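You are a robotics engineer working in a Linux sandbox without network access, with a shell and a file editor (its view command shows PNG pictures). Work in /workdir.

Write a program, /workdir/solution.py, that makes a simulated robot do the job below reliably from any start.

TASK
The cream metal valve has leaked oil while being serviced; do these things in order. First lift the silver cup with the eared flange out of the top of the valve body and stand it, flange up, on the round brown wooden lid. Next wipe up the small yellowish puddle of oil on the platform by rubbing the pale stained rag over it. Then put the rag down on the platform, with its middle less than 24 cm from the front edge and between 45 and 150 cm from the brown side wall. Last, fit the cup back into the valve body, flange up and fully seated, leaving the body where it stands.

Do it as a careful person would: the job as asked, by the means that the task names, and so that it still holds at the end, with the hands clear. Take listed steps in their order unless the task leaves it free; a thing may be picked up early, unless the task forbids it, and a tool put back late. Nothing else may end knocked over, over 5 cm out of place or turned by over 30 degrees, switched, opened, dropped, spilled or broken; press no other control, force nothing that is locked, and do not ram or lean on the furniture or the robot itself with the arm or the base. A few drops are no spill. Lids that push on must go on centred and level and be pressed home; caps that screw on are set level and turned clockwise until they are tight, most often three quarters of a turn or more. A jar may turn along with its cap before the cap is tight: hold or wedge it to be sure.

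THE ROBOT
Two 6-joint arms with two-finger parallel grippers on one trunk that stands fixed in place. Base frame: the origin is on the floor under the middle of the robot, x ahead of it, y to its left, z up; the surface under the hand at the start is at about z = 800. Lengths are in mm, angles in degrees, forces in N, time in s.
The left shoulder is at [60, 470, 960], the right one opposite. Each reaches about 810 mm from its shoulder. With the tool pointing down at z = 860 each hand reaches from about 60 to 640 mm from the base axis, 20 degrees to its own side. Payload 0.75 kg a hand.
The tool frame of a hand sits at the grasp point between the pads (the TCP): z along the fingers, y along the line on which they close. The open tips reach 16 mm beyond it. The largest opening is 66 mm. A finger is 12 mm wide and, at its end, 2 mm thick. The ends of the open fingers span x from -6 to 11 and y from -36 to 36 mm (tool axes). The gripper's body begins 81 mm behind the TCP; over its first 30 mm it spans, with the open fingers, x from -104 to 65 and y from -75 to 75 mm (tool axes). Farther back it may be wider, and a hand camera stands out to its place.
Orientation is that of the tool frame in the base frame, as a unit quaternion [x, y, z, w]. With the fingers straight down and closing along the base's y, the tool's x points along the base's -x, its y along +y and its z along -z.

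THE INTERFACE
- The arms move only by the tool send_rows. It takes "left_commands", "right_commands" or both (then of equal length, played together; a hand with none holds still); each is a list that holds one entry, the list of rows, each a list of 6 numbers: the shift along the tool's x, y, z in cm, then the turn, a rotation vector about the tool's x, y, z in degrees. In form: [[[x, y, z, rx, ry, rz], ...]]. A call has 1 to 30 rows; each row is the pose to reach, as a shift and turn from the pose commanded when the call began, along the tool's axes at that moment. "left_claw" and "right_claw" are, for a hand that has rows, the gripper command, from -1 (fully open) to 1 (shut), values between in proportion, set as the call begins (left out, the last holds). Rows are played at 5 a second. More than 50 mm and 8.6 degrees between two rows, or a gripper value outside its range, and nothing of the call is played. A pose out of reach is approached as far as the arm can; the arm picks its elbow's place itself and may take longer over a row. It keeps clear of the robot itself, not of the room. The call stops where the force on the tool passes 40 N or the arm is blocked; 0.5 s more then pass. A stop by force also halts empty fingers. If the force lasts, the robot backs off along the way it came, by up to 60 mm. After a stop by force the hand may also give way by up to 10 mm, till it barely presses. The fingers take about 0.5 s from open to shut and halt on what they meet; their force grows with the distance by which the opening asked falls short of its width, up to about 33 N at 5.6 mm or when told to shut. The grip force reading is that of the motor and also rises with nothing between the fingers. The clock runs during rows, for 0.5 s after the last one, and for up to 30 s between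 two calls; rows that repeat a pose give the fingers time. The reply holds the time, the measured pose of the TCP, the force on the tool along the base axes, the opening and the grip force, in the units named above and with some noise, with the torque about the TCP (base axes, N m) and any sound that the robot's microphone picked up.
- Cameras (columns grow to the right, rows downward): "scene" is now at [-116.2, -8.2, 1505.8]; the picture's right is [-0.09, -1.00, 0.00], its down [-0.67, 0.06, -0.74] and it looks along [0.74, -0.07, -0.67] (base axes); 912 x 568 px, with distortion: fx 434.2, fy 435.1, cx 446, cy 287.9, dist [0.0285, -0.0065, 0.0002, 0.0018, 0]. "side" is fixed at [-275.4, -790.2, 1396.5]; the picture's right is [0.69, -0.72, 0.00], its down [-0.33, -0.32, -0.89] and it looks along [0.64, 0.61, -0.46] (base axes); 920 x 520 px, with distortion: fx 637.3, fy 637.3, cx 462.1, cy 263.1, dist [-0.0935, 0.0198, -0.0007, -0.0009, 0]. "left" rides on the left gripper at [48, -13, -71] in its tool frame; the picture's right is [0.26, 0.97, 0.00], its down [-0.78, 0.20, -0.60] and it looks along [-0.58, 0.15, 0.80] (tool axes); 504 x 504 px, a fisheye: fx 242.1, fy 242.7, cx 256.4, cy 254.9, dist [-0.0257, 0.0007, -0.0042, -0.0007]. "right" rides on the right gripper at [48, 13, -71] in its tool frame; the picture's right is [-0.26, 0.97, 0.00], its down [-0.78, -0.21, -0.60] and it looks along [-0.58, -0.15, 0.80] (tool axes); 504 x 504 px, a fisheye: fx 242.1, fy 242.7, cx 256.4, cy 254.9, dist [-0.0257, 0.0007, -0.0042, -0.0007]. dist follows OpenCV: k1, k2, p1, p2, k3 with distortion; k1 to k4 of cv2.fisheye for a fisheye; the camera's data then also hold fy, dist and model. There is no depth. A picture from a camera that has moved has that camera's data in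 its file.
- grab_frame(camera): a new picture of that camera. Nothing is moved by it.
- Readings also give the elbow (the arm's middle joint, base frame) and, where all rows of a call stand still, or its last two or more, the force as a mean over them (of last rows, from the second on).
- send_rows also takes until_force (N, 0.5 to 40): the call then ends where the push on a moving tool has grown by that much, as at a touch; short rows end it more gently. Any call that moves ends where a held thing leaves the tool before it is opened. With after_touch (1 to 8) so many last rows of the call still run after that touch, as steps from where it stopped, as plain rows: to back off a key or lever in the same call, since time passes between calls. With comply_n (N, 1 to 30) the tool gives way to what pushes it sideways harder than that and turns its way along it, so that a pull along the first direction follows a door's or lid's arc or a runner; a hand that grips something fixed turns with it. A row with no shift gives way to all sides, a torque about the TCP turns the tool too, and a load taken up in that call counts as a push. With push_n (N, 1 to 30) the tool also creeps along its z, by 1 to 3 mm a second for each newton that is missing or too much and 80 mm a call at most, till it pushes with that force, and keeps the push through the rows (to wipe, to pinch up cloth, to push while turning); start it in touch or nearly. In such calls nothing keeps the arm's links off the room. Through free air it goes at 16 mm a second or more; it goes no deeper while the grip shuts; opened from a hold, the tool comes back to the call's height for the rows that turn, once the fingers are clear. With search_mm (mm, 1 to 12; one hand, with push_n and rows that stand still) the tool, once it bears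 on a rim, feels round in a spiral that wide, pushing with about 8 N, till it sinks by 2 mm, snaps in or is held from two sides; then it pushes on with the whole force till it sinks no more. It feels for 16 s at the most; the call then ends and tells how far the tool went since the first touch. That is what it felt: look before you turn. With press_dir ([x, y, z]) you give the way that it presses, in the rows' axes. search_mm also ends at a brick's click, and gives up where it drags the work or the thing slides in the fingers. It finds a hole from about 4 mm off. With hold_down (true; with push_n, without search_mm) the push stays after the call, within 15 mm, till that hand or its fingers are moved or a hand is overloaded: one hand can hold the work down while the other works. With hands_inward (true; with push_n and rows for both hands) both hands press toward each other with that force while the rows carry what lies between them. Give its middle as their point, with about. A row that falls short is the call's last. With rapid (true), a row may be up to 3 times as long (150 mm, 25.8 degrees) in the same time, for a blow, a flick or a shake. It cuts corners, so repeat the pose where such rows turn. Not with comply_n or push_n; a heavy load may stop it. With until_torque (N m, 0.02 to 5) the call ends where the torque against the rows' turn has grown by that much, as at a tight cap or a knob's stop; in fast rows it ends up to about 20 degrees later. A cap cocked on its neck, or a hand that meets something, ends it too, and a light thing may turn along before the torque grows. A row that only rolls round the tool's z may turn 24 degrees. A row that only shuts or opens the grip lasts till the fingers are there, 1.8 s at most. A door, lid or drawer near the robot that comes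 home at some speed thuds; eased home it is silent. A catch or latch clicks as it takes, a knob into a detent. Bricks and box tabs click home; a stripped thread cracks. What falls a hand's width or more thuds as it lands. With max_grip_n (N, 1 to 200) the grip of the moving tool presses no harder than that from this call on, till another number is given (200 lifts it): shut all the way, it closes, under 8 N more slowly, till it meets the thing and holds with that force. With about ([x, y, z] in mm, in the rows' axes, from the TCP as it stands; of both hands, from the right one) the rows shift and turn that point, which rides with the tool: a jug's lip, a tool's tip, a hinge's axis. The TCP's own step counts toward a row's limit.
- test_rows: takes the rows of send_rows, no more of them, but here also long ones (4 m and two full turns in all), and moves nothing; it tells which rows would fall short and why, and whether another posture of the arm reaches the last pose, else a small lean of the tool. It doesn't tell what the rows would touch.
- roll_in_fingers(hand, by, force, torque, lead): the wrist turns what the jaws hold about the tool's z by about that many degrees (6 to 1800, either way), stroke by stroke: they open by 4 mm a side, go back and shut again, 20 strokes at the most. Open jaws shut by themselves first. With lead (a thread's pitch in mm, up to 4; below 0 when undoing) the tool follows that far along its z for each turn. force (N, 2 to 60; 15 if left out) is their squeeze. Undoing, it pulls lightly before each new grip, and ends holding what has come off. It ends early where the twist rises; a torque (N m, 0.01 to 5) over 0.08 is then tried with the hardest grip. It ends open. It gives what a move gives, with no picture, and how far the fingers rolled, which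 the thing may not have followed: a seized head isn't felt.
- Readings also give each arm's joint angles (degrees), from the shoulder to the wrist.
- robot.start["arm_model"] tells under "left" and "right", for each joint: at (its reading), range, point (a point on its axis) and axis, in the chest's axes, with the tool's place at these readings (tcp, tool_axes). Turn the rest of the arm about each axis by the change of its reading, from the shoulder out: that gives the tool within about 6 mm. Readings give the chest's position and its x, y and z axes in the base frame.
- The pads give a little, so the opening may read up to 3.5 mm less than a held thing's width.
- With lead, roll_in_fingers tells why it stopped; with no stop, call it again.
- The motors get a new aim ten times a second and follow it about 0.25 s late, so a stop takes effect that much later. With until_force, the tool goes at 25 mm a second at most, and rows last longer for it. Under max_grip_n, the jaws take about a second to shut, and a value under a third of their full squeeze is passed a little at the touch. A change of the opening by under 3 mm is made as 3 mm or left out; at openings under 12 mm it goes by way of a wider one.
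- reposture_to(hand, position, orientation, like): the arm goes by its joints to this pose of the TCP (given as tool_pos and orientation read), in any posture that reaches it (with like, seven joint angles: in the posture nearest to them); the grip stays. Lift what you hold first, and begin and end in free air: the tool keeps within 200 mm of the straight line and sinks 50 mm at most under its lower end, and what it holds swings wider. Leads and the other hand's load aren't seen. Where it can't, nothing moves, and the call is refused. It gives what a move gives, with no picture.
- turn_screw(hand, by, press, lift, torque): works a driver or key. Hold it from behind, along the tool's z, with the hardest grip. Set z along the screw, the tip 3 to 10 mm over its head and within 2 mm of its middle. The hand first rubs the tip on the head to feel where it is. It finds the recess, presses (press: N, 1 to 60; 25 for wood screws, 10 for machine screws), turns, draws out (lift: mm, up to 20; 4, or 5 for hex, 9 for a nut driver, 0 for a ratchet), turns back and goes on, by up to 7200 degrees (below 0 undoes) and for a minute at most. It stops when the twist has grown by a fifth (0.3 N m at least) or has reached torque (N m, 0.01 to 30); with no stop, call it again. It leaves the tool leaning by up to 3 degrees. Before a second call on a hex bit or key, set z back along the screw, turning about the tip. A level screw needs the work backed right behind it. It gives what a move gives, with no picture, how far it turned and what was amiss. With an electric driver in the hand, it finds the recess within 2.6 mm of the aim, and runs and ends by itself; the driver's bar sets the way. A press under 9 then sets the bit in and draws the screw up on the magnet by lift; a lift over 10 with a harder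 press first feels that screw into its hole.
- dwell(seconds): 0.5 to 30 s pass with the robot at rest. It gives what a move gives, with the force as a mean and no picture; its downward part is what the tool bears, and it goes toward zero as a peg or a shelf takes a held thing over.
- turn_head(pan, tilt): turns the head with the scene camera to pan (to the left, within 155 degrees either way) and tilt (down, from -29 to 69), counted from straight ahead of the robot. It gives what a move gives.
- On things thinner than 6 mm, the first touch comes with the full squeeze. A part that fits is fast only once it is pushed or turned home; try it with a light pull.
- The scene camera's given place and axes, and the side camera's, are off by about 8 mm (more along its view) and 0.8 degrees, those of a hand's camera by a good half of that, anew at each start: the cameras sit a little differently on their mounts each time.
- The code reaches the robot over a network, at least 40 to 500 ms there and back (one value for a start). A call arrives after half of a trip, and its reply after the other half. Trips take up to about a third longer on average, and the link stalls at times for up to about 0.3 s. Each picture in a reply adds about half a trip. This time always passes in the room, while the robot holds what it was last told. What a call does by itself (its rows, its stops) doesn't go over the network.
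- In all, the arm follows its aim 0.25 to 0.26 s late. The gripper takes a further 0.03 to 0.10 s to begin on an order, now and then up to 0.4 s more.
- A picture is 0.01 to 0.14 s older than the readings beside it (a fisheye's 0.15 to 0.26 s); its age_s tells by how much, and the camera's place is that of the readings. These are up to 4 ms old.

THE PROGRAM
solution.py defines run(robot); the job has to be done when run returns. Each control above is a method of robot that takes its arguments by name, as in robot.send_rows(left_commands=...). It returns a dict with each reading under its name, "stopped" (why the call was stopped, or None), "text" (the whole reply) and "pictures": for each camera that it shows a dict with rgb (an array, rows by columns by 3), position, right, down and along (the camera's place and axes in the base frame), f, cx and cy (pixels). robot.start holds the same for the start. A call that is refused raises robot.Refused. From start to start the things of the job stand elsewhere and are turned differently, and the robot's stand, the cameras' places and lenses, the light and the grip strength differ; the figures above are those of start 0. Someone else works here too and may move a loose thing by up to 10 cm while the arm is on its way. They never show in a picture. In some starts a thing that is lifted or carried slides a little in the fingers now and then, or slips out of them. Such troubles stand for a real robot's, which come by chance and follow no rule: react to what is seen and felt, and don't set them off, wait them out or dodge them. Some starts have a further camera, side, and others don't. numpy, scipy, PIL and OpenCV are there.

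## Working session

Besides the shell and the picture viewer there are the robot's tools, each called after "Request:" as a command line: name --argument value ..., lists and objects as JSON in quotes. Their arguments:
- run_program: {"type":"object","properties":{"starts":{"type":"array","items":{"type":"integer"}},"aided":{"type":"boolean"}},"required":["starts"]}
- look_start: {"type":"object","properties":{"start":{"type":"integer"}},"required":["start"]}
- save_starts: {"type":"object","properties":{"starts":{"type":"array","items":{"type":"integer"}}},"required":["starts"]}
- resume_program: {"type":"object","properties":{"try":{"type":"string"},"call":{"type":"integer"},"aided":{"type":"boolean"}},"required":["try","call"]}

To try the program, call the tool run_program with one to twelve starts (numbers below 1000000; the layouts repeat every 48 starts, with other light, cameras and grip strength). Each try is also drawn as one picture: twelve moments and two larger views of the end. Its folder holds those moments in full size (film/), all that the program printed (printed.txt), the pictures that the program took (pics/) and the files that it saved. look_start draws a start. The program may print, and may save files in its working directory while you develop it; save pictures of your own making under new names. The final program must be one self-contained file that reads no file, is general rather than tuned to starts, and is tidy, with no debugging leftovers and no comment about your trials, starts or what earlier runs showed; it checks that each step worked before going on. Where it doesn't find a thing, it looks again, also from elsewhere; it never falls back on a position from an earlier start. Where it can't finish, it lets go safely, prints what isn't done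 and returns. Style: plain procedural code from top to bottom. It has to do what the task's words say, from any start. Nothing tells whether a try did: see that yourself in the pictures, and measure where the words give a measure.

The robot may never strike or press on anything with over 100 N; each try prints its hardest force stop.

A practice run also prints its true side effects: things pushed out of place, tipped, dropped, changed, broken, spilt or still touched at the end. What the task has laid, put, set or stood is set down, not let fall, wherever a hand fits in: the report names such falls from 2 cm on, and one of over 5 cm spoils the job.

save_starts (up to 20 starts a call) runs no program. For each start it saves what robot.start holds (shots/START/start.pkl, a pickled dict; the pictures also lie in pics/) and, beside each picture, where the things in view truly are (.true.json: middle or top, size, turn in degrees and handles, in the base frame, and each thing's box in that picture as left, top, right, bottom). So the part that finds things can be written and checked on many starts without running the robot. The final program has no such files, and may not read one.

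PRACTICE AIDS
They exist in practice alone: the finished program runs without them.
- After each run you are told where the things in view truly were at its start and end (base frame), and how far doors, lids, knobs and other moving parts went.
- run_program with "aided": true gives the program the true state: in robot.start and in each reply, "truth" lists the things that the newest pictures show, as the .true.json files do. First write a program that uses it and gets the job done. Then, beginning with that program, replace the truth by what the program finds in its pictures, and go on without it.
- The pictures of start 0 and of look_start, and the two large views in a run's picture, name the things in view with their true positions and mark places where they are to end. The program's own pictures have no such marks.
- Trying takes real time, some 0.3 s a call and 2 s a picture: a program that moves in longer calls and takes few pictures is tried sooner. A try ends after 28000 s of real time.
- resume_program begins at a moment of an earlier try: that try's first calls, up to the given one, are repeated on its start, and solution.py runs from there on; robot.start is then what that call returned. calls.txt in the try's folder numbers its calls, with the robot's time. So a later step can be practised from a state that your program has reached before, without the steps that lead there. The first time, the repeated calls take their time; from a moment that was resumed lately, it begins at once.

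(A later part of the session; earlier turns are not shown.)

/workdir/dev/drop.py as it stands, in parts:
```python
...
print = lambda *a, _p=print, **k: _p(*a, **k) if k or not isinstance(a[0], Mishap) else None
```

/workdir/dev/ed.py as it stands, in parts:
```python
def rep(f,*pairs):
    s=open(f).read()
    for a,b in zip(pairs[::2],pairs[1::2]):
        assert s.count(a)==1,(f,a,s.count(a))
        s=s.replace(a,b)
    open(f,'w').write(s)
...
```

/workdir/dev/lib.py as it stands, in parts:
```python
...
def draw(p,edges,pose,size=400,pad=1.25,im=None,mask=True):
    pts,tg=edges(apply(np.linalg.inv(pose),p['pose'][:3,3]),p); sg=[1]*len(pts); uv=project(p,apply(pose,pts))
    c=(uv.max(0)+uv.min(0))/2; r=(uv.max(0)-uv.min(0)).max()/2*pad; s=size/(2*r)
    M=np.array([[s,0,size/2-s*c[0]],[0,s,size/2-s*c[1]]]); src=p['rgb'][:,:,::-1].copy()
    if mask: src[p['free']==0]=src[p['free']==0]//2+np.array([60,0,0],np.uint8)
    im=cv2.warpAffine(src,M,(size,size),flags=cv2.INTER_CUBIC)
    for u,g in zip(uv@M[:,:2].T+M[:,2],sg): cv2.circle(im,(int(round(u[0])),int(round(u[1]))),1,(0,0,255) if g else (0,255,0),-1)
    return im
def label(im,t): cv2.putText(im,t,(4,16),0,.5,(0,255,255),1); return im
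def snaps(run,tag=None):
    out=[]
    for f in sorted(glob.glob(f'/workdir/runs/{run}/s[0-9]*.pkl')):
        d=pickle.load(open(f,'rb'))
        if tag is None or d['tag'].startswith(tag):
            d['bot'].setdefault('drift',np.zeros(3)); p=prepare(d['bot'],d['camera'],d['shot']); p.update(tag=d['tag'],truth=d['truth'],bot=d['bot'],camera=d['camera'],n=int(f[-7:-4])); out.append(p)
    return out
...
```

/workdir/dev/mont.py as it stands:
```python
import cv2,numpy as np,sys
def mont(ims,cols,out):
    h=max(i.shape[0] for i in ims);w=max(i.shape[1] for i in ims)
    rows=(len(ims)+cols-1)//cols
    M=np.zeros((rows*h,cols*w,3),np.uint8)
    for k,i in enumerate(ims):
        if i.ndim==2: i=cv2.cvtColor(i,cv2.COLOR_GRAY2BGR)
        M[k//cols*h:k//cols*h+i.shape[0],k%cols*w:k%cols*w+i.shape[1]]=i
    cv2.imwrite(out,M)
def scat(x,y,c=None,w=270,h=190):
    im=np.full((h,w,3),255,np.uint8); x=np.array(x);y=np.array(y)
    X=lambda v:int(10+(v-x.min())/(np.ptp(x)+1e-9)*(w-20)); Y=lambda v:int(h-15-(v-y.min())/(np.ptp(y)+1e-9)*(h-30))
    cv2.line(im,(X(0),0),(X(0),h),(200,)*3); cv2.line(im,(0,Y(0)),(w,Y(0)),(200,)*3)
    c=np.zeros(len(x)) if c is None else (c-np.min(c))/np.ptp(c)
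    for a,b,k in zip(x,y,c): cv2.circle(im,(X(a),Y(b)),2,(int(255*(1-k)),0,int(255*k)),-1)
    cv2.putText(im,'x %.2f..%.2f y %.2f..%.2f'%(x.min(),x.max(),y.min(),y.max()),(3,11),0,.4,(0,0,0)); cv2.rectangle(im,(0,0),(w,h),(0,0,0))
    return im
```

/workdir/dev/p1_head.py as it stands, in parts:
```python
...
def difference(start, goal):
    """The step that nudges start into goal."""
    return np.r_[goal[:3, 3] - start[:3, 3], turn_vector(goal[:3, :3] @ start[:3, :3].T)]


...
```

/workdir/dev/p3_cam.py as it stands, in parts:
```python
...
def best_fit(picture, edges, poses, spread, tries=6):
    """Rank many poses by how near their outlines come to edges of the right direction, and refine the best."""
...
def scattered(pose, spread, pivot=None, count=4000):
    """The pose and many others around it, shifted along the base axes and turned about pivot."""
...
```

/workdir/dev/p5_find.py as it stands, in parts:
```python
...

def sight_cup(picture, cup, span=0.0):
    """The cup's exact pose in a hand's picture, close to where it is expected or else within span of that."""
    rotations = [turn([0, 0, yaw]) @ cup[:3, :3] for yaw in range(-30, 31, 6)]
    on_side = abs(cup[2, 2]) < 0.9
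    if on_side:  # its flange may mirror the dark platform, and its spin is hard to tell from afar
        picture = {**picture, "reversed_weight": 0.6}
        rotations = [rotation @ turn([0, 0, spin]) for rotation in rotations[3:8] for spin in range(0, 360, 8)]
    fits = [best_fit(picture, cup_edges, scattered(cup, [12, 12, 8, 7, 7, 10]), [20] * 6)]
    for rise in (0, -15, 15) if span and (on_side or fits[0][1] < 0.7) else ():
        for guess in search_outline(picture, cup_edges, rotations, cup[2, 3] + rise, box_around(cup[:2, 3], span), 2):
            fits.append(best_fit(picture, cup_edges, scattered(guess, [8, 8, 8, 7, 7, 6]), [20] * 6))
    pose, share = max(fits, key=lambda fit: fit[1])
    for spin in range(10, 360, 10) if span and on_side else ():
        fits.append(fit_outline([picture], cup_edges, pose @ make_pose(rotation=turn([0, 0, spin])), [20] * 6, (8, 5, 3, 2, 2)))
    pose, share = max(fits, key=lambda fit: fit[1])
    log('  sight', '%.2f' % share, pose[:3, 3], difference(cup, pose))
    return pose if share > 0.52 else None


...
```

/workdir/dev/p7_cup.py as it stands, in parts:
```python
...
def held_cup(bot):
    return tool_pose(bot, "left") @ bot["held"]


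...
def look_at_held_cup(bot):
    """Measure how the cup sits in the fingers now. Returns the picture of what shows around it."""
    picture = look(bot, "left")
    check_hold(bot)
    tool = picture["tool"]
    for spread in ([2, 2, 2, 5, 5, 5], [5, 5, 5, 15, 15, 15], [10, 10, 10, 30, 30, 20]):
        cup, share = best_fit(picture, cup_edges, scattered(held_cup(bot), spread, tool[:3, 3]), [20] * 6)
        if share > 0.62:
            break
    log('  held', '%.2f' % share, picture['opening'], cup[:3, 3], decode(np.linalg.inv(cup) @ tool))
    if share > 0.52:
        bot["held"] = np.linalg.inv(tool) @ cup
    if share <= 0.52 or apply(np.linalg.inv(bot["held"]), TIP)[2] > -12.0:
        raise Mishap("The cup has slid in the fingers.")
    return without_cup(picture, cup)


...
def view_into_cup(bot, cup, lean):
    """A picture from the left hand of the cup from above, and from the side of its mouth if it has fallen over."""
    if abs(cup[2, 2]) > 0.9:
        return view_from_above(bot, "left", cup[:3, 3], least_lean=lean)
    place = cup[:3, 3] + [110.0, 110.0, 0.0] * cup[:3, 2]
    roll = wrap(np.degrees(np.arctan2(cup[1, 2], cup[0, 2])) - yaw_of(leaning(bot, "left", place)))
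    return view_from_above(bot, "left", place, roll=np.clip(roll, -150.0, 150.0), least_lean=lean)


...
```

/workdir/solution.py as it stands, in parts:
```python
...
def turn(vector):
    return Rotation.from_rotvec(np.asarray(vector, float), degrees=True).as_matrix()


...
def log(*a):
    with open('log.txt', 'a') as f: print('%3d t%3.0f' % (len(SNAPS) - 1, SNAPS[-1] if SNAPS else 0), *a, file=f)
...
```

```bash
cd /workdir/dev; cat p8_rag.py p9_job.py dbg.py drop.py nowipe.py
```

```text
# ---------------------------------------------------------------- the rag

def on_platform(bot, place, yaw, least_lean=0.0):
    """The right tool with its fingertips level on the platform, leaning along yaw as far as the arm needs."""
    for lean in np.arange(least_lean, 41.0, 5.0):
        rotation = turn([0, 0, yaw]) @ turn([0, 180 - lean, 0])
        pose = make_pose([*place[:2], PLATFORM_Z] - rotation @ TIP, rotation)
        if min(posture(bot, "right", shifted(pose, height * UP))[1] for height in (0, 60)) > 8:
            return pose
    return None


def pick_rag(bot, near=None):
    """Pinch up the rag's middle. near is where it was let go, once it has been handled."""
    for attempt in range(5):
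        set_opening(bot, "right", MAX_OPENING)
        places = search(bot, "the rag", lambda picture: find_rag(picture, near))
        middle = places[np.argmin(length(places - places.mean(axis=0)))]
        outward = yaw_of(leaning(bot, "right", [*middle, 0.0])) - 180.0
        poses = [on_platform(bot, middle, outward + yaw) for yaw in (-40 + 20 * attempt, -20, 0)]
        pose = next((pose for pose in poses if pose is not None), None)
        if pose is None:
            raise Trouble("the rag is out of reach")
        travel(bot, "right", shifted(pose, 70 * UP))
        seen = find_rag(look(bot, "right"), middle)
        log('rag', middle, len(places) * 4, None if seen is None else (seen.mean(axis=0), len(seen) * 4))
        if seen is None or length(seen.mean(axis=0) - middle) > 50.0:
            continue
        settle(bot, "right", shifted(pose, 6 * UP), tolerance=3.0, speed=60.0)
        press_down(bot, "right", 2.0)
        log('  pinch', state(bot, 'right'), apply(tool_pose(bot, 'right'), TIP))
        set_opening(bot, "right", 0.0)
        move(bot, "right", shifted(pose, 60 * UP), 80)
        log('  lifted', state(bot, 'right'))
        if holds(bot, "right"):
            return
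        near = middle
    raise Trouble("the rag can't be pinched up")


def strokes(oil, body, along):
    """A zigzag over the oil with strokes along one axis, each there and back, that keeps off the valve body."""
    low, high = oil.min(axis=0) - 8.0, oil.max(axis=0) + 8.0
    ends = [low[along] - 14.0, high[along] + 14.0, low[along] - 14.0]
    lanes = np.linspace(low[1 - along], high[1 - along], int((high - low)[1 - along] / 13.0) + 2)
    corners = np.array([(lane, end) if along else (end, lane) for lane in lanes for end in ends])
    places = np.vstack([np.linspace(start, end, int(length(end - start) / 16.0) + 2)[1:]
                        for start, end in zip(corners, corners[1:])])
    away = places - body[:2, 3]
    return body[:2, 3] + unit(away) * np.maximum(length(away), 85.0)[:, None]


def rub(bot, things, oil, along):
    """Rub the held rag over the oil with a steady push, the wrist leaning away from the valve body."""
    places = strokes(oil, things["body"], along)
    toward = things["body"][:2, 3] - oil.mean(axis=0)
    pose = on_platform(bot, places[0], np.clip(np.degrees(np.arctan2(toward[1], toward[0])), 30, 120), 15.0)
    if pose is None:
        raise Trouble("the oil is out of reach")
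    move(bot, "right", make_pose([*pose[:2, 3], max(tool_pose(bot, "right")[2, 3], pose[2, 3] + 25)], pose[:3, :3]))
    move(bot, "right", shifted(pose, 8 * UP), 80)
    press_down(bot, "right", 7.0)
    for index in range(0, len(places), 27):
        if not holds(bot, "right"):
            return
        tool = tool_pose(bot, "right")
        path = [joint_angles(bot, "right")]
        for place in places[index:index + 27]:
            path.append(solve_joints(bot, "right", shifted(pose, [*(place - places[0]), tool[2, 3] - pose[2, 3]]), path[-1]))
        follow(bot, "right", path[1:], rest=0, push_n=7.0, press_dir=[float(value) for value in -tool[2, :3]])
        log('  rub', state(bot, 'right'), apply(tool_pose(bot, 'right'), TIP))


def lay_rag(bot, place):
    """Bring the held rag down onto the platform."""
    pose = on_platform(bot, place, yaw_of(tool_pose(bot, "right")) - 180.0)
    move(bot, "right", over(bot, "right", tool_pose(bot, "right"), PLATFORM_Z + 110), rest=0)
    move(bot, "right", shifted(pose, 100 * UP), rest=0)
    move(bot, "right", shifted(pose, 8 * UP), 100)


def release_rag(bot):
    set_opening(bot, "right", MAX_OPENING)
    move(bot, "right", shifted(tool_pose(bot, "right"), 70 * UP), 60)


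def survey_oil(bot, puddle):
    return find_oil(view_from_above(bot, "right", puddle, 200.0), puddle)


def wipe_up_oil(bot, things):
    """Wipe, lay the rag down and look, until no oil shows. Returns whether none does, and where the rag is."""
    puddle, near = things["puddle"], None
    oil = survey_oil(bot, puddle)
    log('puddle', puddle, len(oil) * 4, oil.mean(axis=0))
    if len(oil) * CELL ** 2 < 2500:
        oil = ring(45.0, 0.0, 12, centre=puddle[:2])[0][:, :2]
    for _ in range(5):
        body = locate_body(bot, things["body"])
        if length(difference(body, things["body"])[:2]) > 12.0:
            things["body"] = body
        pick_rag(bot, near)
        move(bot, "right", over(bot, "right", tool_pose(bot, "right"), PLATFORM_Z + 150), rest=0)
        for along in (1, 0):
            if holds(bot, "right"):
                rub(bot, things, oil, along)
        if holds(bot, "right"):
            lay_rag(bot, things["spot"])
        near, kept = tool_pose(bot, "right")[:2, 3], holds(bot, "right")
        release_rag(bot)
        if kept:
            oil = survey_oil(bot, puddle)
            log('oil left', len(oil) * 4)
        if len(oil) == 0:
            break
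    return len(oil) == 0, near


def leave_rag(bot, things, near):
    """See to it that the rag's middle lies well within the strip that is meant for it."""
    for _ in range(4):
        near = search(bot, "the rag", lambda picture: find_rag(picture, near)).mean(axis=0)
        log('rag lies', near, near[0] - things["edge"], things["wall"] - near[1])
        if 60.0 < near[0] - things["edge"] < 200.0 and 520.0 < things["wall"] - near[1] < 1430.0:
            return
        pick_rag(bot, near)
        lay_rag(bot, things["spot"])
        release_rag(bot)
        near = things["spot"]
    raise Trouble("the rag doesn't lie where it should")


# ---------------------------------------------------------------- the job

def let_go(bot, things):
    """Set down whatever the hands still hold and take them out of the way."""
    with contextlib.suppress(Trouble, Mishap, bot["robot"].Refused):
        if holds(bot, "left"):
            set_aside(bot, things)
            release_cup(bot)
    with contextlib.suppress(Trouble, bot["robot"].Refused):
        if holds(bot, "right"):
            lay_rag(bot, things["spot"])
            release_rag(bot)
    for hand in HANDS:
        with contextlib.suppress(bot["robot"].Refused):
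            park(bot, hand)


def run(robot):
    bot, things = new_bot(robot), {}
    undone = ["standing the cup on the lid", "wiping up the oil", "putting the rag down", "fitting the cup back"]
    try:
        calibrate_cameras(bot)
        cup = calibrate_arms(bot)
        things["body"] = cup @ np.linalg.inv(cup_in_body())
        things["wall"] = search(bot, "the brown side wall", find_side_wall, pan=30.0)
        things["edge"] = search(bot, "the platform's front edge", find_front_edge)
        things["puddle"] = search(bot, "the puddle of oil", find_puddle)
        things["lid"] = search(bot, "the wooden lid", find_lid)
        things["overview"] = look(bot, "scene")
        log('wall', things['wall'], things['edge'], things['puddle'])

        cup = stand_cup_on_lid(bot, things, cup)
        undone.remove("standing the cup on the lid")

        from_wall = np.clip(things["wall"] - things["puddle"][1] + 230.0, 600.0, 1350.0)
        things["spot"] = np.array([things["edge"] + 135.0, things["wall"] - from_wall])
        clean, rag = wipe_up_oil(bot, things)
        if clean:
            undone.remove("wiping up the oil")
        leave_rag(bot, things, rag)
        undone.remove("putting the rag down")

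        seat_cup(bot, things, cup)
        undone.remove("fitting the cup back")
    except (Trouble, robot.Refused) as trouble:
        print("Stopped:", trouble)
    let_go(bot, things)
    print("Not done: " + ", ".join(undone) + "." if undone else "All done.")

import pickle
np.set_printoptions(suppress=True, linewidth=200, precision=1)
SNAPS = []
def look(bot, camera, tag=''):
    if camera in HANDS:
        bot["read"] = bot["robot"].dwell(seconds=0.5)
    r = bot["robot"].grab_frame(camera=camera)
    shot = r["pictures"][camera]
    import sys
    tag = tag or '/'.join(sys._getframe(k).f_code.co_name for k in (2, 3))
    bot['truth'] = {t['name']: t for t in r.get('truth', [])}
    d = dict(camera=camera, shot=shot, tag=tag, truth=bot['truth'], bot={k: ({a: b for a, b in v.items() if a != 'pictures'} if k == 'read' else v) for k, v in bot.items() if k in ('read', 'arms', 'chest', 'slack', 'mount', 'bias', 'drift', 'shut', 'held')})
    f = sys._getframe(1)
    while f and 'things' not in f.f_locals: f = f.f_back
    d['things'] = f and {k: v for k, v in f.f_locals['things'].items() if k != 'overview'}
    pickle.dump(d, open('s%03d.pkl' % len(SNAPS), 'wb')); SNAPS.append(bot['read']['time'])
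    return prepare(bot, camera, shot)
def truth(r, name):
    for t in r['truth']:
        if t['name'] == name: return t
def state(bot, hand):
    r = bot['read']
    return 'F%s op%.1f/%.0f %s' % (np.array(r.get(hand + '_mean force', r[hand + '_contact_force'])), r[hand + '_opening'], r[hand + '_finger_force'], r['stopped'] or '')
def log(*a):
    with open('log.txt', 'a') as f: print('%3d t%3.0f' % (len(SNAPS) - 1, SNAPS[-1] if SNAPS else 0), *a, file=f)
def decode(G):
    flip = int(G[:2, 1] @ G[:2, 3] < 0)
    R = G[:3, :3] @ (turn([0, 0, 180 * flip]) @ turn([0, 180, 0])).T
    a, tilt, lean = Rotation.from_matrix(R).as_euler('ZXY', degrees=True)
    x, r, z = turn([0, 0, -a]) @ apply(G, TIP)
    return np.array([wrap(a + 90), flip, lean, tilt, -z, r, x])
def log_follow(bot, hand, start, target, reached, lead, rest, options):
    if not options and not bot['read']['stopped']:
        with open('follow.txt', 'a') as f: print(*['%.3f' % v for v in np.r_[HANDS.index(hand), rest, bot['read'][hand + '_opening'], start, target, reached, bot['slack'][hand], lead, tool_pose(bot, hand)[:3, 3] - shoulder(bot, hand)]], file=f)
def true_spigot(bot, cup, body):
    T = {t['name']: t for t in bot['read'].get('truth', [])}
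    if 'valve body seat' in T and 'flanged cup' in T:
        return body[:3, :3].T @ (np.array(T['flanged cup']['centre']) - 28 * cup[:3, 2] - T['valve body seat']['top']) + [1, 2.8, -8.5]
def true_cup(bot):
    T = {t['name']: t for t in bot['read'].get('truth', [])} or bot.get('truth', {})
    t = T.get('flanged cup')
    return '' if t is None else 'TRUE %s tilt %s' % (np.array(t['centre']), t.get('tilt', 0))
def run(robot):
    bot, things = new_bot(robot), {}
    calibrate_cameras(bot)
    cup = calibrate_arms(bot)
    things["body"] = cup @ np.linalg.inv(cup_in_body())
    things["wall"] = search(bot, "the brown side wall", find_side_wall, pan=30.0)
    things["lid"] = search(bot, "the wooden lid", find_lid)
    things["overview"] = look(bot, "scene")
    rng = np.random.default_rng(int(abs(robot.start['left_tool_pos'][0]) * 10))
    def drop(bot, things):
        look_at_held_cup(bot)
        a = rng.uniform(0.45, 1.0)
        place = (1 - a) * things['body'][:3, 3] + a * things['lid'] + [rng.uniform(0, 60), rng.uniform(0, 60), 0]; place[2] = 915
        goal = upright_at(bot, place)
        carry(bot, goal)
        goal = nudged(shifted(goal, 15 * UP), np.r_[0, 0, 0, rng.normal(0, 22, 2), 0])
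        if posture(bot, 'left', tool_for(bot, goal))[1] > 5: move(bot, 'left', tool_for(bot, goal))
        set_opening(bot, 'left', 22.0); set_opening(bot, 'left', 22.0); set_opening(bot, 'left', 0.0)
        check_hold(bot)
    try:
        for k in range(4):
            cup = shift_cup(bot, things, cup, drop)
            things["lid"] = locate_lid(bot, things["lid"], cup)
        seat_cup(bot, things, cup)
    except Trouble as t: print(t)
    let_go(bot, things)
print = lambda *a, _p=print, **k: _p(*a, **k) if k or not isinstance(a[0], Mishap) else None
def wipe_up_oil(*a): return True, None
def leave_rag(bot, *a): park(bot, 'left')
```

```bash
cd /workdir/dev; cat lib.py t14.py t6.py brief.py ed.py; ls ../runs | tail -12; for s in 18 20 21; do echo == $s; grep -n -E "held|pick|MISHAP" ../runs/025_start$s*/log.txt | head -20; done
```

```text
import glob,pickle,json,types,time
exec(''.join(open(f).read() for f in sorted(glob.glob('/workdir/dev/p[0-9]_*.py'))))
from mont import mont,scat
np.set_printoptions(suppress=True,linewidth=200,precision=2)
def L(run,n): return pickle.load(open(f'/workdir/runs/{run}/{n}.pkl','rb'))
def shot(s):
    d=pickle.load(open(f'/workdir/shots/{s}/start.pkl','rb')); T={}
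    for f in glob.glob(f'/workdir/shots/{s}/pics/*.true.json'):
        for t in json.load(open(f))['things']: T[t['name']]=t
    return new_bot(types.SimpleNamespace(start=d)),d,T
def draw(p,edges,pose,size=400,pad=1.25,im=None,mask=True):
    pts,tg=edges(apply(np.linalg.inv(pose),p['pose'][:3,3]),p); sg=[1]*len(pts); uv=project(p,apply(pose,pts))
    c=(uv.max(0)+uv.min(0))/2; r=(uv.max(0)-uv.min(0)).max()/2*pad; s=size/(2*r)
    M=np.array([[s,0,size/2-s*c[0]],[0,s,size/2-s*c[1]]]); src=p['rgb'][:,:,::-1].copy()
    if mask: src[p['free']==0]=src[p['free']==0]//2+np.array([60,0,0],np.uint8)
    im=cv2.warpAffine(src,M,(size,size),flags=cv2.INTER_CUBIC)
    for u,g in zip(uv@M[:,:2].T+M[:,2],sg): cv2.circle(im,(int(round(u[0])),int(round(u[1]))),1,(0,0,255) if g else (0,255,0),-1)
    return im
def label(im,t): cv2.putText(im,t,(4,16),0,.5,(0,255,255),1); return im
def snaps(run,tag=None):
    out=[]
    for f in sorted(glob.glob(f'/workdir/runs/{run}/s[0-9]*.pkl')):
        d=pickle.load(open(f,'rb'))
        if tag is None or d['tag'].startswith(tag):
            d['bot'].setdefault('drift',np.zeros(3)); p=prepare(d['bot'],d['camera'],d['shot']); p.update(tag=d['tag'],truth=d['truth'],bot=d['bot'],camera=d['camera'],n=int(f[-7:-4])); out.append(p)
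    return out
def tcup(T):
    R=seated_rotation((T['flanged cup']['yaw']+wrap(T['valve body']['yaw']-12-T['flanged cup']['yaw'])/2)); return make_pose(np.array(T['valve body seat']['top'])+55.5*R[:,2],R)
def findcup(p,pose):
    x,y=pose[:2,3]
    c=[k for z in (-20,-10,0,10,20) for k in search_outline(p,cup_edges,[turn([0,0,a])@pose[:3,:3] for a in range(-10,11,5)],pose[2,3]+z,(x-30,x+30,y-30,y+30),1)]
    return max((fit_outline([p],cup_edges,k,[20,20,20,5,5,10],(10,6,4,3,2,2)) for k in c),key=lambda x:x[1])
def rect(p,pose,half=70,s=6,z=0):
    g=(np.arange(2*half*s)-half*s)/s; X,Y=np.meshgrid(g,-g)
    uv=project(p,apply(pose,np.stack([X,Y,z+0*X],-1))).astype(np.float32)
    im=cv2.remap(p['rgb'][:,:,::-1],uv,None,cv2.INTER_CUBIC)
    for a in range(-half,half,10):
        for b in range(-half,half,10): cv2.circle(im,(half*s+s*a,half*s-s*b),1 if a and b else 2,(0,0,255) if a and b else (255,0,0),-1)
    return im
def tbody(T,h=8):
    R=turn([0,0,T['valve body seat']['yaw']])@turn([7,0,0]); return make_pose(np.array(T['valve body seat']['top'])+h*R[:,2],R)
def topim(p,box=(200,720,-560,460),z=800,cell=1.,grid=50):
    global CELL
    CELL=cell; f,fr=top_view(p,p['rgb'][:,:,::-1],z,box); CELL=2.; f[~fr]*=.3; im=np.ascontiguousarray(f[::-1,::-1].astype(np.uint8))
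    if grid:
        for x in range(0,1000,grid):
            for y in range(-1000,1000,grid): cv2.circle(im,(int((box[3]-y)/cell),int((box[1]-x)/cell)),2 if x%100==0 and y%100==0 else 1,(0,0,255) if y else (255,0,0),-1)
    return im
def seated_rotation(yaw): return resting_body(yaw + 12) @ turn([0, 0, -12])
def log(*a): print(*a)
from lib import *
D=pickle.load(open('/tmp/cups.pkl','rb'))
R=[]
for p,cup,h,_,_ in D:
    c,sh=best_fit(p,cup_edges,scattered(nudged(cup,np.random.uniform(-2,2,6)),[2,2,2,5,5,5],count=500),[20]*6,2)
    R.append([h,sh,*np.abs(apply(c,-56*UP)-apply(cup,-56*UP)),length(difference(c,cup)[3:])])
R=np.array(R)
for h in (0,1): print(np.percentile(R[R[:,0]==h][:,1:],[0,10,50,100],axis=0).T)
S=snaps('022_start19')
cup=make_pose([241,431.8,805.9],turn([0,0,27])@turn([180,0,0]))
for n in (2,3,4,5):
    cup,sh=best_fit(S[n],cup_edges,scattered(cup,[5,5,5,4,4,4]),[20]*6); print(sh,cup[:3,3],cup[:3,2])
for n in (10,11,12):
    p=S[n]; cup,sh=best_fit(p,cup_edges,scattered(p['tool']@p['bot']['held'],[2,2,2,4,4,4]),[20]*6); print(sh,apply(np.linalg.inv(cup)@p['tool'],TIP))
o=[]
def log(*a): o.append(float(a[2]))
for s in range(36):
    b,d,T=shot(s); p=prepare(b,'scene',d['pictures']['scene']); c=find_seated_cup(p)
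print(np.sort(o)[:12])
o=[]
for s in (1,3,4,5,6,7,8,9,10,12,17,19):
    p=[p for p in snaps('020_start%d'%s) if p['camera']=='scene'][0]; c=find_seated_cup(p)
print(np.sort(o))
from lib import *
import sys
ims=[]
for a in sys.argv[1:]:
    run,ns=a.split(':'); S=snaps(run)
    for n in map(int,ns.split(',')):
        p=S[n]; t=p['truth'].get('flanged cup')
        if t is None: ims.append(label(cv2.resize(p['rgb'][:,:,::-1],(260,260)),'none %d'%n)); continue
        c=np.array(t['centre'])
        uv=project(p,c+np.array([[x,y,z] for x in (-70,70) for y in (-70,70) for z in (-30,30)])); m=project(p,c); r=np.ptp(uv,axis=0).max()/2; s=130/r
        ims.append(label(cv2.warpAffine(p['rgb'][:,:,::-1],np.array([[s,0,130-s*m[0]],[0,s,130-s*m[1]]]),(260,260),flags=cv2.INTER_CUBIC),'%d %s T%s'%(n,p['camera'],t.get('tilt'))))
mont(ims,6 if len(ims)%4 else 4,'m.png')
import sys,glob,re
# one compact line per run
for d in sorted(glob.glob('/workdir/runs/%s*'%sys.argv[1])):
    out=[]; sh=[]; hd=[]; tc=0
    def flush():
        global sh,hd,tc
        if hd: out.append('h%.2f t%.0f..%.0f d%.0f..%.0f r%.0f'%(min(h[0] for h in hd),-hd[0][1][3],-hd[-1][1][3],hd[0][1][4],hd[-1][1][4],hd[0][1][5]))
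        if sh: out.append('s%.2f'%min(sh))
        if tc: out.append('touch%d'%tc)
        sh=[];hd=[];tc=0
    for l in open(d+'/log.txt'):
        t=re.sub(r'^ *-?\d+ t *\d+ +','',l.rstrip()); A=[[float(x) for x in re.findall(r'-?\d+\.?\d*',a)] for a in re.findall(r'\[([^\[\]]*)\]',t)]; w=t.split()
        if not w: continue
        if w[0]=='pick': flush(); out.append('| %s %.0f/%d/%.0f e%.0f'%(w[1][-4:],*A[0][:3],A[1][2])+(' T%s@%.0f,%.0f,%.0f'%(w[-1],*A[2]) if 'TRUE' in t and A[2][2]<900 and not(A[2][2]==866 and w[-1]=='0') else ''))
        elif w[0]=='sight': sh.append(float(w[1]))
        elif w[0]=='held': hd.append((float(w[1]),A[1]))
        elif w[0]=='touch': tc+=1
        elif w[0]=='STOPPED': out.append('STOP@%s(e%.0f%s)'%(l.split()[0],A[0][2],' left-tool' if 'left the tool' in t else ''))
        elif w[0]=='MISHAP': out.append('MISHAP@%s(%s)'%(l.split()[0],' '.join(w[2:6])))
        elif w[0] in('seated?','on'): flush(); out.append('=%s'%A[0])
        elif w[0]=='oil': out.append('oil'+w[2])
        elif w[0]=='lifted': out.append('rag'+re.search(r'op[\d.]+',t)[0])
        elif t.startswith('rag lies'): out.append('lies%.0f/%.0f'%(float(w[-2]),float(w[-1])))
    flush(); print(d.split('start')[1],*out)
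def rep(f,*pairs):
    s=open(f).read()
    for a,b in zip(pairs[::2],pairs[1::2]):
        assert s.count(a)==1,(f,a,s.count(a))
        s=s.replace(a,b)
    open(f,'w').write(s)
def fn(f,name,new):
    import re
    s=open(f).read(); a=s.index('def %s('%name); m=re.search(r'\n\n\n',s[a:]); b=a+m.end() if m else len(s)
    open(f,'w').write(s[:a]+(new.strip('\n')+'\n\n\n' if new else '')+s[b:])
023_start2
023_start4
023_start6
023_start9
024_start15
024_start16
024_start18
024_start20
025_start15
025_start18
025_start20
025_start21
== 18
13: 15 t129 pick drop [ 52.    1.    0.  -14.5  22.5  32.1  -0. ] [ 49.6  22.4  85.2  -7.8  63.8 -22.1] 28.446941720333985 TRUE [433. 126. 905.] tilt 7
18: 19 t169   held 0.71 8.6 [430.2 130.  965.1] [ 53.1   1.    0.5 -14.   23.6  31.1   0.2]
19: 19 t169 MISHAP The cup isn't between the fingers.
23: 23 t222 pick drop [ 52.    1.    0.  -14.5  22.5  32.1  -0. ] [ 49.7  13.4 117.4 -19.3  49.2   3.8] 39.154725460304405 TRUE [367. 250. 828.] tilt 0
28: 27 t259   held 0.77 8.3 [362.3 247.8 889.3] [ 51.9   1.    0.5 -14.1  22.5  31.1  -0.4]
29: 27 t259 MISHAP The cup isn't between the fingers.
33: 31 t308 pick drop [ 52.    1.    0.  -14.5  22.5  32.1  -0. ] [  32.7    7.9  125.7    9.6   33.3 -119.5] 23.264573148139732 TRUE [389. 227. 828.] tilt 0
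38: 35 t350   held 0.76 8.6 [381.3 229.1 887.4] [ 52.7   1.    0.1 -14.7  22.1  30.9   0.5]
39: 35 t350 MISHAP The cup isn't between the fingers.
45: 39 t442 pick drop [-90.    0.  -10.  -15.5  21.8  31.9  -0. ] [ -1.9  28.9 106.7  39.6  91.7  94.5] 34.34617964435512 TRUE [367. 328. 842.] tilt 77
50: 43 t482   held 0.38 9.0 [382.6 349.6 880.5] [-88.1   0.   -8.3 -14.2  20.9  31.7   0.2]
51: 43 t482 MISHAP The cup has slid in the fingers.
59: 45 t541 pick set_in_body [-90.    0.  -10.  -15.5  21.8  31.9  -0. ] [ -1.6  29.  106.2  39.7  91.7  94.6] 34.327692982016856 TRUE [370. 326. 842.] tilt 77
64: 49 t581   held 0.41 9.0 [384.  348.9 879.9] [-88.1   0.   -8.6 -14.   21.5  31.8   0.4]
65: 49 t581 MISHAP The cup has slid in the fingers.
74: 50 t628 pick set_in_body [-90.    0.  -10.  -15.5  21.8  31.9  -0. ] [ -1.5  29.8 104.9  39.5  92.5  94.6] 33.45519291116523 TRUE [372. 326. 842.] tilt 77
79: 54 t681   held 0.38 9.0 [386.6 349.2 879. ] [-88.4   0.   -8.4 -13.3  21.6  31.8   0.2]
80: 54 t681 MISHAP The cup has slid in the fingers.
89: 55 t726 pick set_in_body [-90.    0.  -10.  -15.5  21.8  31.9  -0. ] [ -1.7  29.8 104.8  39.5  92.4  94.9] 33.628012742993405 TRUE [374. 327. 842.] tilt 77
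94: 59 t780   held 0.42 8.6 [390.4 351.2 880. ] [-88.8   0.   -8.8 -12.1  23.   32.1   0.1]
== 20
13: 15 t120 pick drop [-90.    1.    0.  -15.5  22.5  32.    0. ] [  47.5    8.7  109.4    2.6   40.  -100.6] 30.011796568482993 TRUE [380. 109. 905.] tilt 7
18: 19 t160   held 0.69 8.6 [375.9 117.9 966.6] [-92.3   1.   -1.2 -13.6  22.5  30.5  -0.1]
19: 19 t160 MISHAP The cup isn't between the fingers.
23: 23 t214 pick drop [ 52.    0.   -0.  -14.5  22.5  32.1  -0. ] [33.2 40.5 70.5 14.4 62.7 23.7] 21.807865325336625 TRUE [490.  95. 828.] tilt 1
28: 27 t250   held 0.76 9.0 [484.2  97.3 881.6] [ 52.2   0.    0.2 -19.8  19.1  31.4   0.4]
29: 27 t250 MISHAP The cup isn't between the fingers.
36: 31 t345 pick drop [-104.     0.     0.   -15.5   22.5   32.     0. ] [-28.9  18.3 129.9  57.4  77.5 137.6] 37.36990795672028 TRUE [354. 429. 842.] tilt 77
41: 35 t388   held 0.48 7.6 [344.8 458.4 878.1] [-103.8    0.    -1.   -12.2   24.2   33.2    0.1]
42: 35 t388 MISHAP The cup has slid in the fingers.
50: 37 t445 pick drop [-104.     0.     0.   -15.5   22.5   32.     0. ] [-29.5  17.8 130.8  57.2  77.5 137.3] 37.74140667740312 TRUE [350. 429. 842.] tilt 77
55: 41 t485   held 0.46 7.9 [341.9 457.9 877.4] [-104.8    0.    -0.7  -13.9   22.6   33.     0. ]
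56: 41 t485 MISHAP The cup has slid in the fingers.
64: 43 t542 pick set_in_body [-104.     0.     0.   -15.5   22.5   32.     0. ] [-29.5  17.2 131.3  57.1  76.9 137.2] 37.81235017840544 TRUE [348. 430. 842.] tilt 77
69: 47 t582   held 0.44 8.3 [338.8 458.7 879. ] [-104.7    0.    -0.2  -14.5   22.    33.1    0.2]
70: 47 t582 MISHAP The cup has slid in the fingers.
79: 48 t625 pick set_in_body [-104.     0.     0.   -15.5   22.5   32.     0. ] [-29.8  17.  132.2  58.   76.4 136.7] 38.31905718933285 TRUE [347. 429. 842.] tilt 77
84: 52 t675   held 0.46 7.9 [338.4 457.6 875.7] [-102.6    0.     0.6  -14.1   22.8   33.     0. ]
85: 52 t675 MISHAP The cup has slid in the fingers.
94: 53 t718 pick set_in_body [-104.     0.     0.   -15.5   22.5   32.     0. ] [-29.4  16.9 131.8  57.   76.7 137. ] 37.99328234838799 TRUE [345. 429. 842.] tilt 77
99: 57 t768   held 0.45 7.9 [338.8 457.8 876.6] [-103.8    0.     0.1  -14.6   22.9   33.5   -0.2]
== 21
13: 15 t126 pick drop [ 90.    0.    0.  -27.5  22.5  30.8   0. ] [54.  22.  87.6  0.  49.7 94. ] 29.520550809070404 TRUE [387.  15. 905.] tilt 7
18: 19 t167   held 0.77 12.6 [394.5  14.2 965.1] [ 90.3   0.    0.3 -25.6  23.5  30.8   0.1]
19: 19 t167 MISHAP The cup isn't between the fingers.
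27: 23 t247 pick drop [ 90.    0.    0.  -27.5  22.5  30.8   0. ] [  7.3   7.3 131.5  44.8  32.6  -0.9] 22.639616072690785 TRUE [414. 311. 828.] tilt 0
32: 27 t284   held 0.84 12.6 [411.4 316.1 887.8] [ 89.9   0.    0.2 -28.   21.1  30.9   0.3]
33: 27 t284 MISHAP The cup isn't between the fingers.
38: 31 t343 pick lay_on_side [ 30.    0.  135.    0.   50.7  -0.   -4.5] [  28.    54.5   50.9   44.4   82.4 -103.2] 12.98395697563519 TRUE [484.  86. 828.] tilt 180
57: 36 t466 pick drop [-76.    1.   -0.  -15.5  22.5  31.9  -0. ] [  29.    26.4  113.2  -49.8   86.  -141.6] 33.36932813472427 TRUE [386. 475. 842.] tilt 77
62: 40 t508   held 0.80 7.9 [382.6 444.9 882.2] [-75.5   1.    5.5  -6.3  22.4  34.1  -0.1]
63: 40 t508 MISHAP The cup isn't between the fingers.
69: 44 t597 pick lay_on_side [-180.     0.   165.     0.    48.5    0.    -1.5] [ 63.   15.8 109.8   4.2  39.4 -14.5] 29.40152281450179 TRUE [250.  73. 828.] tilt 180
80: 48 t673 pick lay_on_side [ 150.     0.  -135.     0.    50.6   -0.     4.5] [ 24.4  23.3 110.8 -33.5  79.3 -36.1] 39.97792183583828 TRUE [377. 448. 828.] tilt 180
100: 52 t777 pick set_in_body [-104.     0.     0.   -15.5   22.5   32.     0. ] [-21.9  26.  114.1  50.   85.3 141.6] 33.410006298060125 TRUE [380. 423. 842.] tilt 77
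105: 56 t832   held 0.36 7.3 [377.7 454.  882.1] [-106.6    0.    -2.7  -10.    24.6   32.    -0.9]
106: 56 t832 MISHAP The cup has slid in the fingers.
115: 57 t878 pick set_in_body [-104.     0.     0.   -15.5   22.5   32.     0. ] [-23.2  26.  114.1  48.8  86.2 140.5] 34.51094168908406 TRUE [375. 430. 842.] tilt 77
120: 61 t932   held 0.42 7.3 [375.2 458.3 880.8] [-104.3    0.     0.   -11.7   22.9   32.3   -1.1]
121: 61 t932 MISHAP The cup has slid in the fingers.
130: 62 t977 pick set_in_body [-104.     0.     0.   -15.5   22.5   32.     0. ] [-23.1  27.2 111.9  47.3  87.9 140.4] 34.593195962821255 TRUE [377. 434. 842.] tilt 77
135: 66 t1032   held 0.40 7.3 [379.  463.6 880.9] [-103.9    0.    -0.4  -11.6   22.6   32.3   -1.1]
```

```bash
cd /workdir/dev; cat > t16.py <<'E'
from lib import *
ims=[]
for run,ns in (('025_start18',(43,49,59)),('025_start20',(35,41,57)),('025_start21',(40,56,61))):
    S=snaps(run)
    for n in ns:
        p=S[n]; b=p['bot']; out=[]
        for w in (0,0.6,1.0):
            q={**p,'reversed_weight':w}
            cup,sh=best_fit(q,cup_edges,scattered(p['tool']@b['held'],[2,2,2,5,5,5],p['tool'][:3,3]),[20]*6)
            out.append('%.2f %s'%(sh,np.round(difference(p['tool']@b['held'],cup),1)))
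            if w==0.6: ims.append(label(draw(p,cup_edges,cup,330),'%s %d'%(run,n)))
        print(run,n,*out)
mont(ims,3,'m.png')
E
python3 t16.py
```

```text
025_start18 43 0.38 [-0.1 -0.4  0.9  0.8 -2.2 -1.1] 0.71 [ 0.   0.   0.7  0.7 -0.9 -0.5] 0.74 [-0.   0.   0.7  0.7 -1.  -0.5]
025_start18 49 0.41 [ 0.3  0.   1.   0.7 -2.3 -0.8] 0.71 [ 0.5  0.4  1.   0.5 -1.1 -0.2] 0.75 [ 0.5  0.5  1.   0.5 -1.1 -0.2]
025_start18 59 0.42 [ 1.4  2.2  2.   2.2 -3.1  0.4] 0.71 [ 1.4  2.5  1.9  2.  -2.1  0.9] 0.74 [ 1.5  2.5  1.9  2.1 -2.2  0.9]
025_start20 35 0.48 [-0.9  3.3  1.   3.4  0.3 -0. ] 0.60 [-0.8  3.2  0.7  2.3  1.8 -0. ] 0.65 [-0.8  3.2  0.7  2.2  1.7  0.1]
025_start20 41 0.46 [-0.5  1.  -0.1  1.6  0.9  0.4] 0.61 [-0.4  0.9 -0.3  0.8  1.7  0.3] 0.66 [-0.4  0.9 -0.3  0.8  1.7  0.4]
025_start20 57 0.45 [-0.7  1.  -0.9  0.9  0.1 -0.3] 0.61 [-0.7  0.9 -1.   0.3  0.4 -0.2] 0.65 [-0.7  0.9 -1.   0.3  0.5 -0.3]
025_start21 40 0.80 [ -1.4  -4.3   3.3 -10.3  -0.5  -2.7] 0.81 [ -1.5  -4.3   3.2 -10.1  -0.6  -2.7] 0.83 [ -1.5  -4.4   3.2 -10.   -0.6  -2.7]
025_start21 56 0.44 [-0.7  3.5  3.6  6.5  3.4  1. ] 0.67 [-0.5  3.8  3.8  6.2  3.5  1.1] 0.70 [-0.5  3.8  3.8  6.2  3.5  1.1]
025_start21 61 0.42 [-0.6  2.2  2.1  3.7  0.3 -0.9] 0.68 [-0.3  2.6  2.5  3.4  0.2 -0.7] 0.71 [-0.3  2.7  2.4  3.1  0.2 -0.7]
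```

View /workdir/dev/m.png

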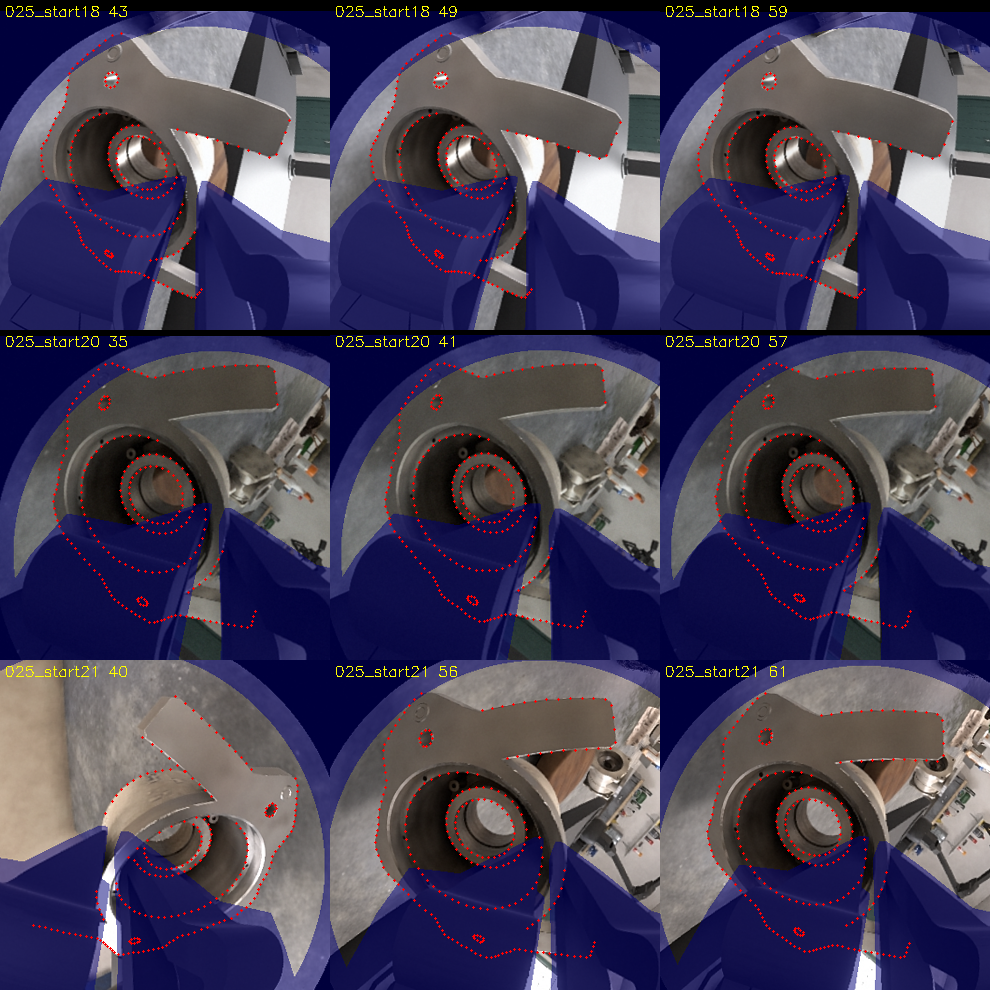

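```bash
cd /workdir/dev; python3 - <<'E'
from ed import *
rep('p5_find.py',
'''def sight_cup(picture, cup, span=0.0):''',
'''def on_side(cup):
    return abs(cup[2, 2]) < 0.9


def suited_to(picture, cup):
    """The flange of a cup on its side may mirror the dark platform, so that its edges show the other way round."""
    return {**picture, "reversed_weight": 0.7 if on_side(cup) else 0.0}


def sight_cup(picture, cup, span=0.0):''',
'''    rotations = [turn([0, 0, yaw]) @ cup[:3, :3] for yaw in range(-30, 31, 6)]
    on_side = abs(cup[2, 2]) < 0.9
    if on_side:  # its flange may mirror the dark platform, and its spin is hard to tell from afar
        picture = {**picture, "reversed_weight": 0.6}
''',
'''    picture = suited_to(picture, cup)
    rotations = [turn([0, 0, yaw]) @ cup[:3, :3] for yaw in range(-30, 31, 6)]
    if on_side(cup):  # its spin is hard to tell from afar
''',
'if span and (on_side or fits', 'if span and (on_side(cup) or fits',
'if span and on_side else', 'if span and on_side(cup) else')
rep('p7_cup.py',
'''        cup, share = best_fit(picture, cup_edges, scattered(held_cup(bot), spread, tool[:3, 3]), [20] * 6)''',
'''        cup, share = best_fit(suited_to(picture, expected), cup_edges, scattered(expected, spread, tool[:3, 3]), [20] * 6)''',
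'''    tool = picture["tool"]
    for spread in''','''    tool, expected = picture["tool"], held_cup(bot)
    for spread in''',
'''    if abs(cup[2, 2]) > 0.9:
        return view_from_above''','''    if not on_side(cup):
        return view_from_above''')
E
cat > mkfinal.py <<'E'
import glob,re,sys
s=''.join(open(f).read() for f in sorted(glob.glob('/workdir/dev/p[0-9]_*.py')))
s=''.join(l for l in s.splitlines(True) if not re.match(r'\s+log(_follow)?\(',l))
s=re.sub(r'\n{2,}(# -{20,})',r'\n\n\n\1',s)
s=s.rstrip('\n')+'\n'
compile(s,'solution.py','exec')
open(sys.argv[1] if len(sys.argv)>1 else '/workdir/solution.py','w').write(s)
print(len(s.splitlines()),'lines; longest',max(map(len,s.splitlines())))
E
python3 mkfinal.py /tmp/final.py; awk 'length>120{print FILENAME": "FNR": "length}' /tmp/final.py | wc -l; python3 -m pyflakes /tmp/final.py 2>&1 | head; grep -n "log" /tmp/final.py; cat ../runs/025_start15/printed.txt; python3 brief.py 025_start15
```

```text
1469 lines; longest 140
23
python3.13: No module named pyflakes
15 s0.84 | drop 129/1/0 e89 MISHAP@19(cup isn't between the) h0.81 t12..12 d22..22 r30 s0.17 | drop 90/0/0 e114 T0@322,397,828 MISHAP@27(cup isn't between the) h0.80 t27..27 d23..23 r32 s0.09 | side 0/0/-135 e78 T180@492,336,828 s0.72 | drop 90/0/0 e97 T64@483,470,838 MISHAP@40(cup isn't between the) h0.76 t25..25 d23..23 r31 s0.11 | side 0/0/-135 e145 T180@368,679,828 s0.69 =[375.0, -94.4, 56.6] | body 90/0/0 e97 T64@483,467,838 h0.75 t26..26 d22..23 r31 s0.82 touch1 =[0.9, 0.6, 0.3]
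```

```bash
cd /workdir/dev; ./mk /dev/null; python3 -c "import ast;ast.parse(open('/workdir/solution.py').read())"; df -h /workdir | tail -1
```

```text
/dev/vda        252G  4.9G   77G   7% /
```

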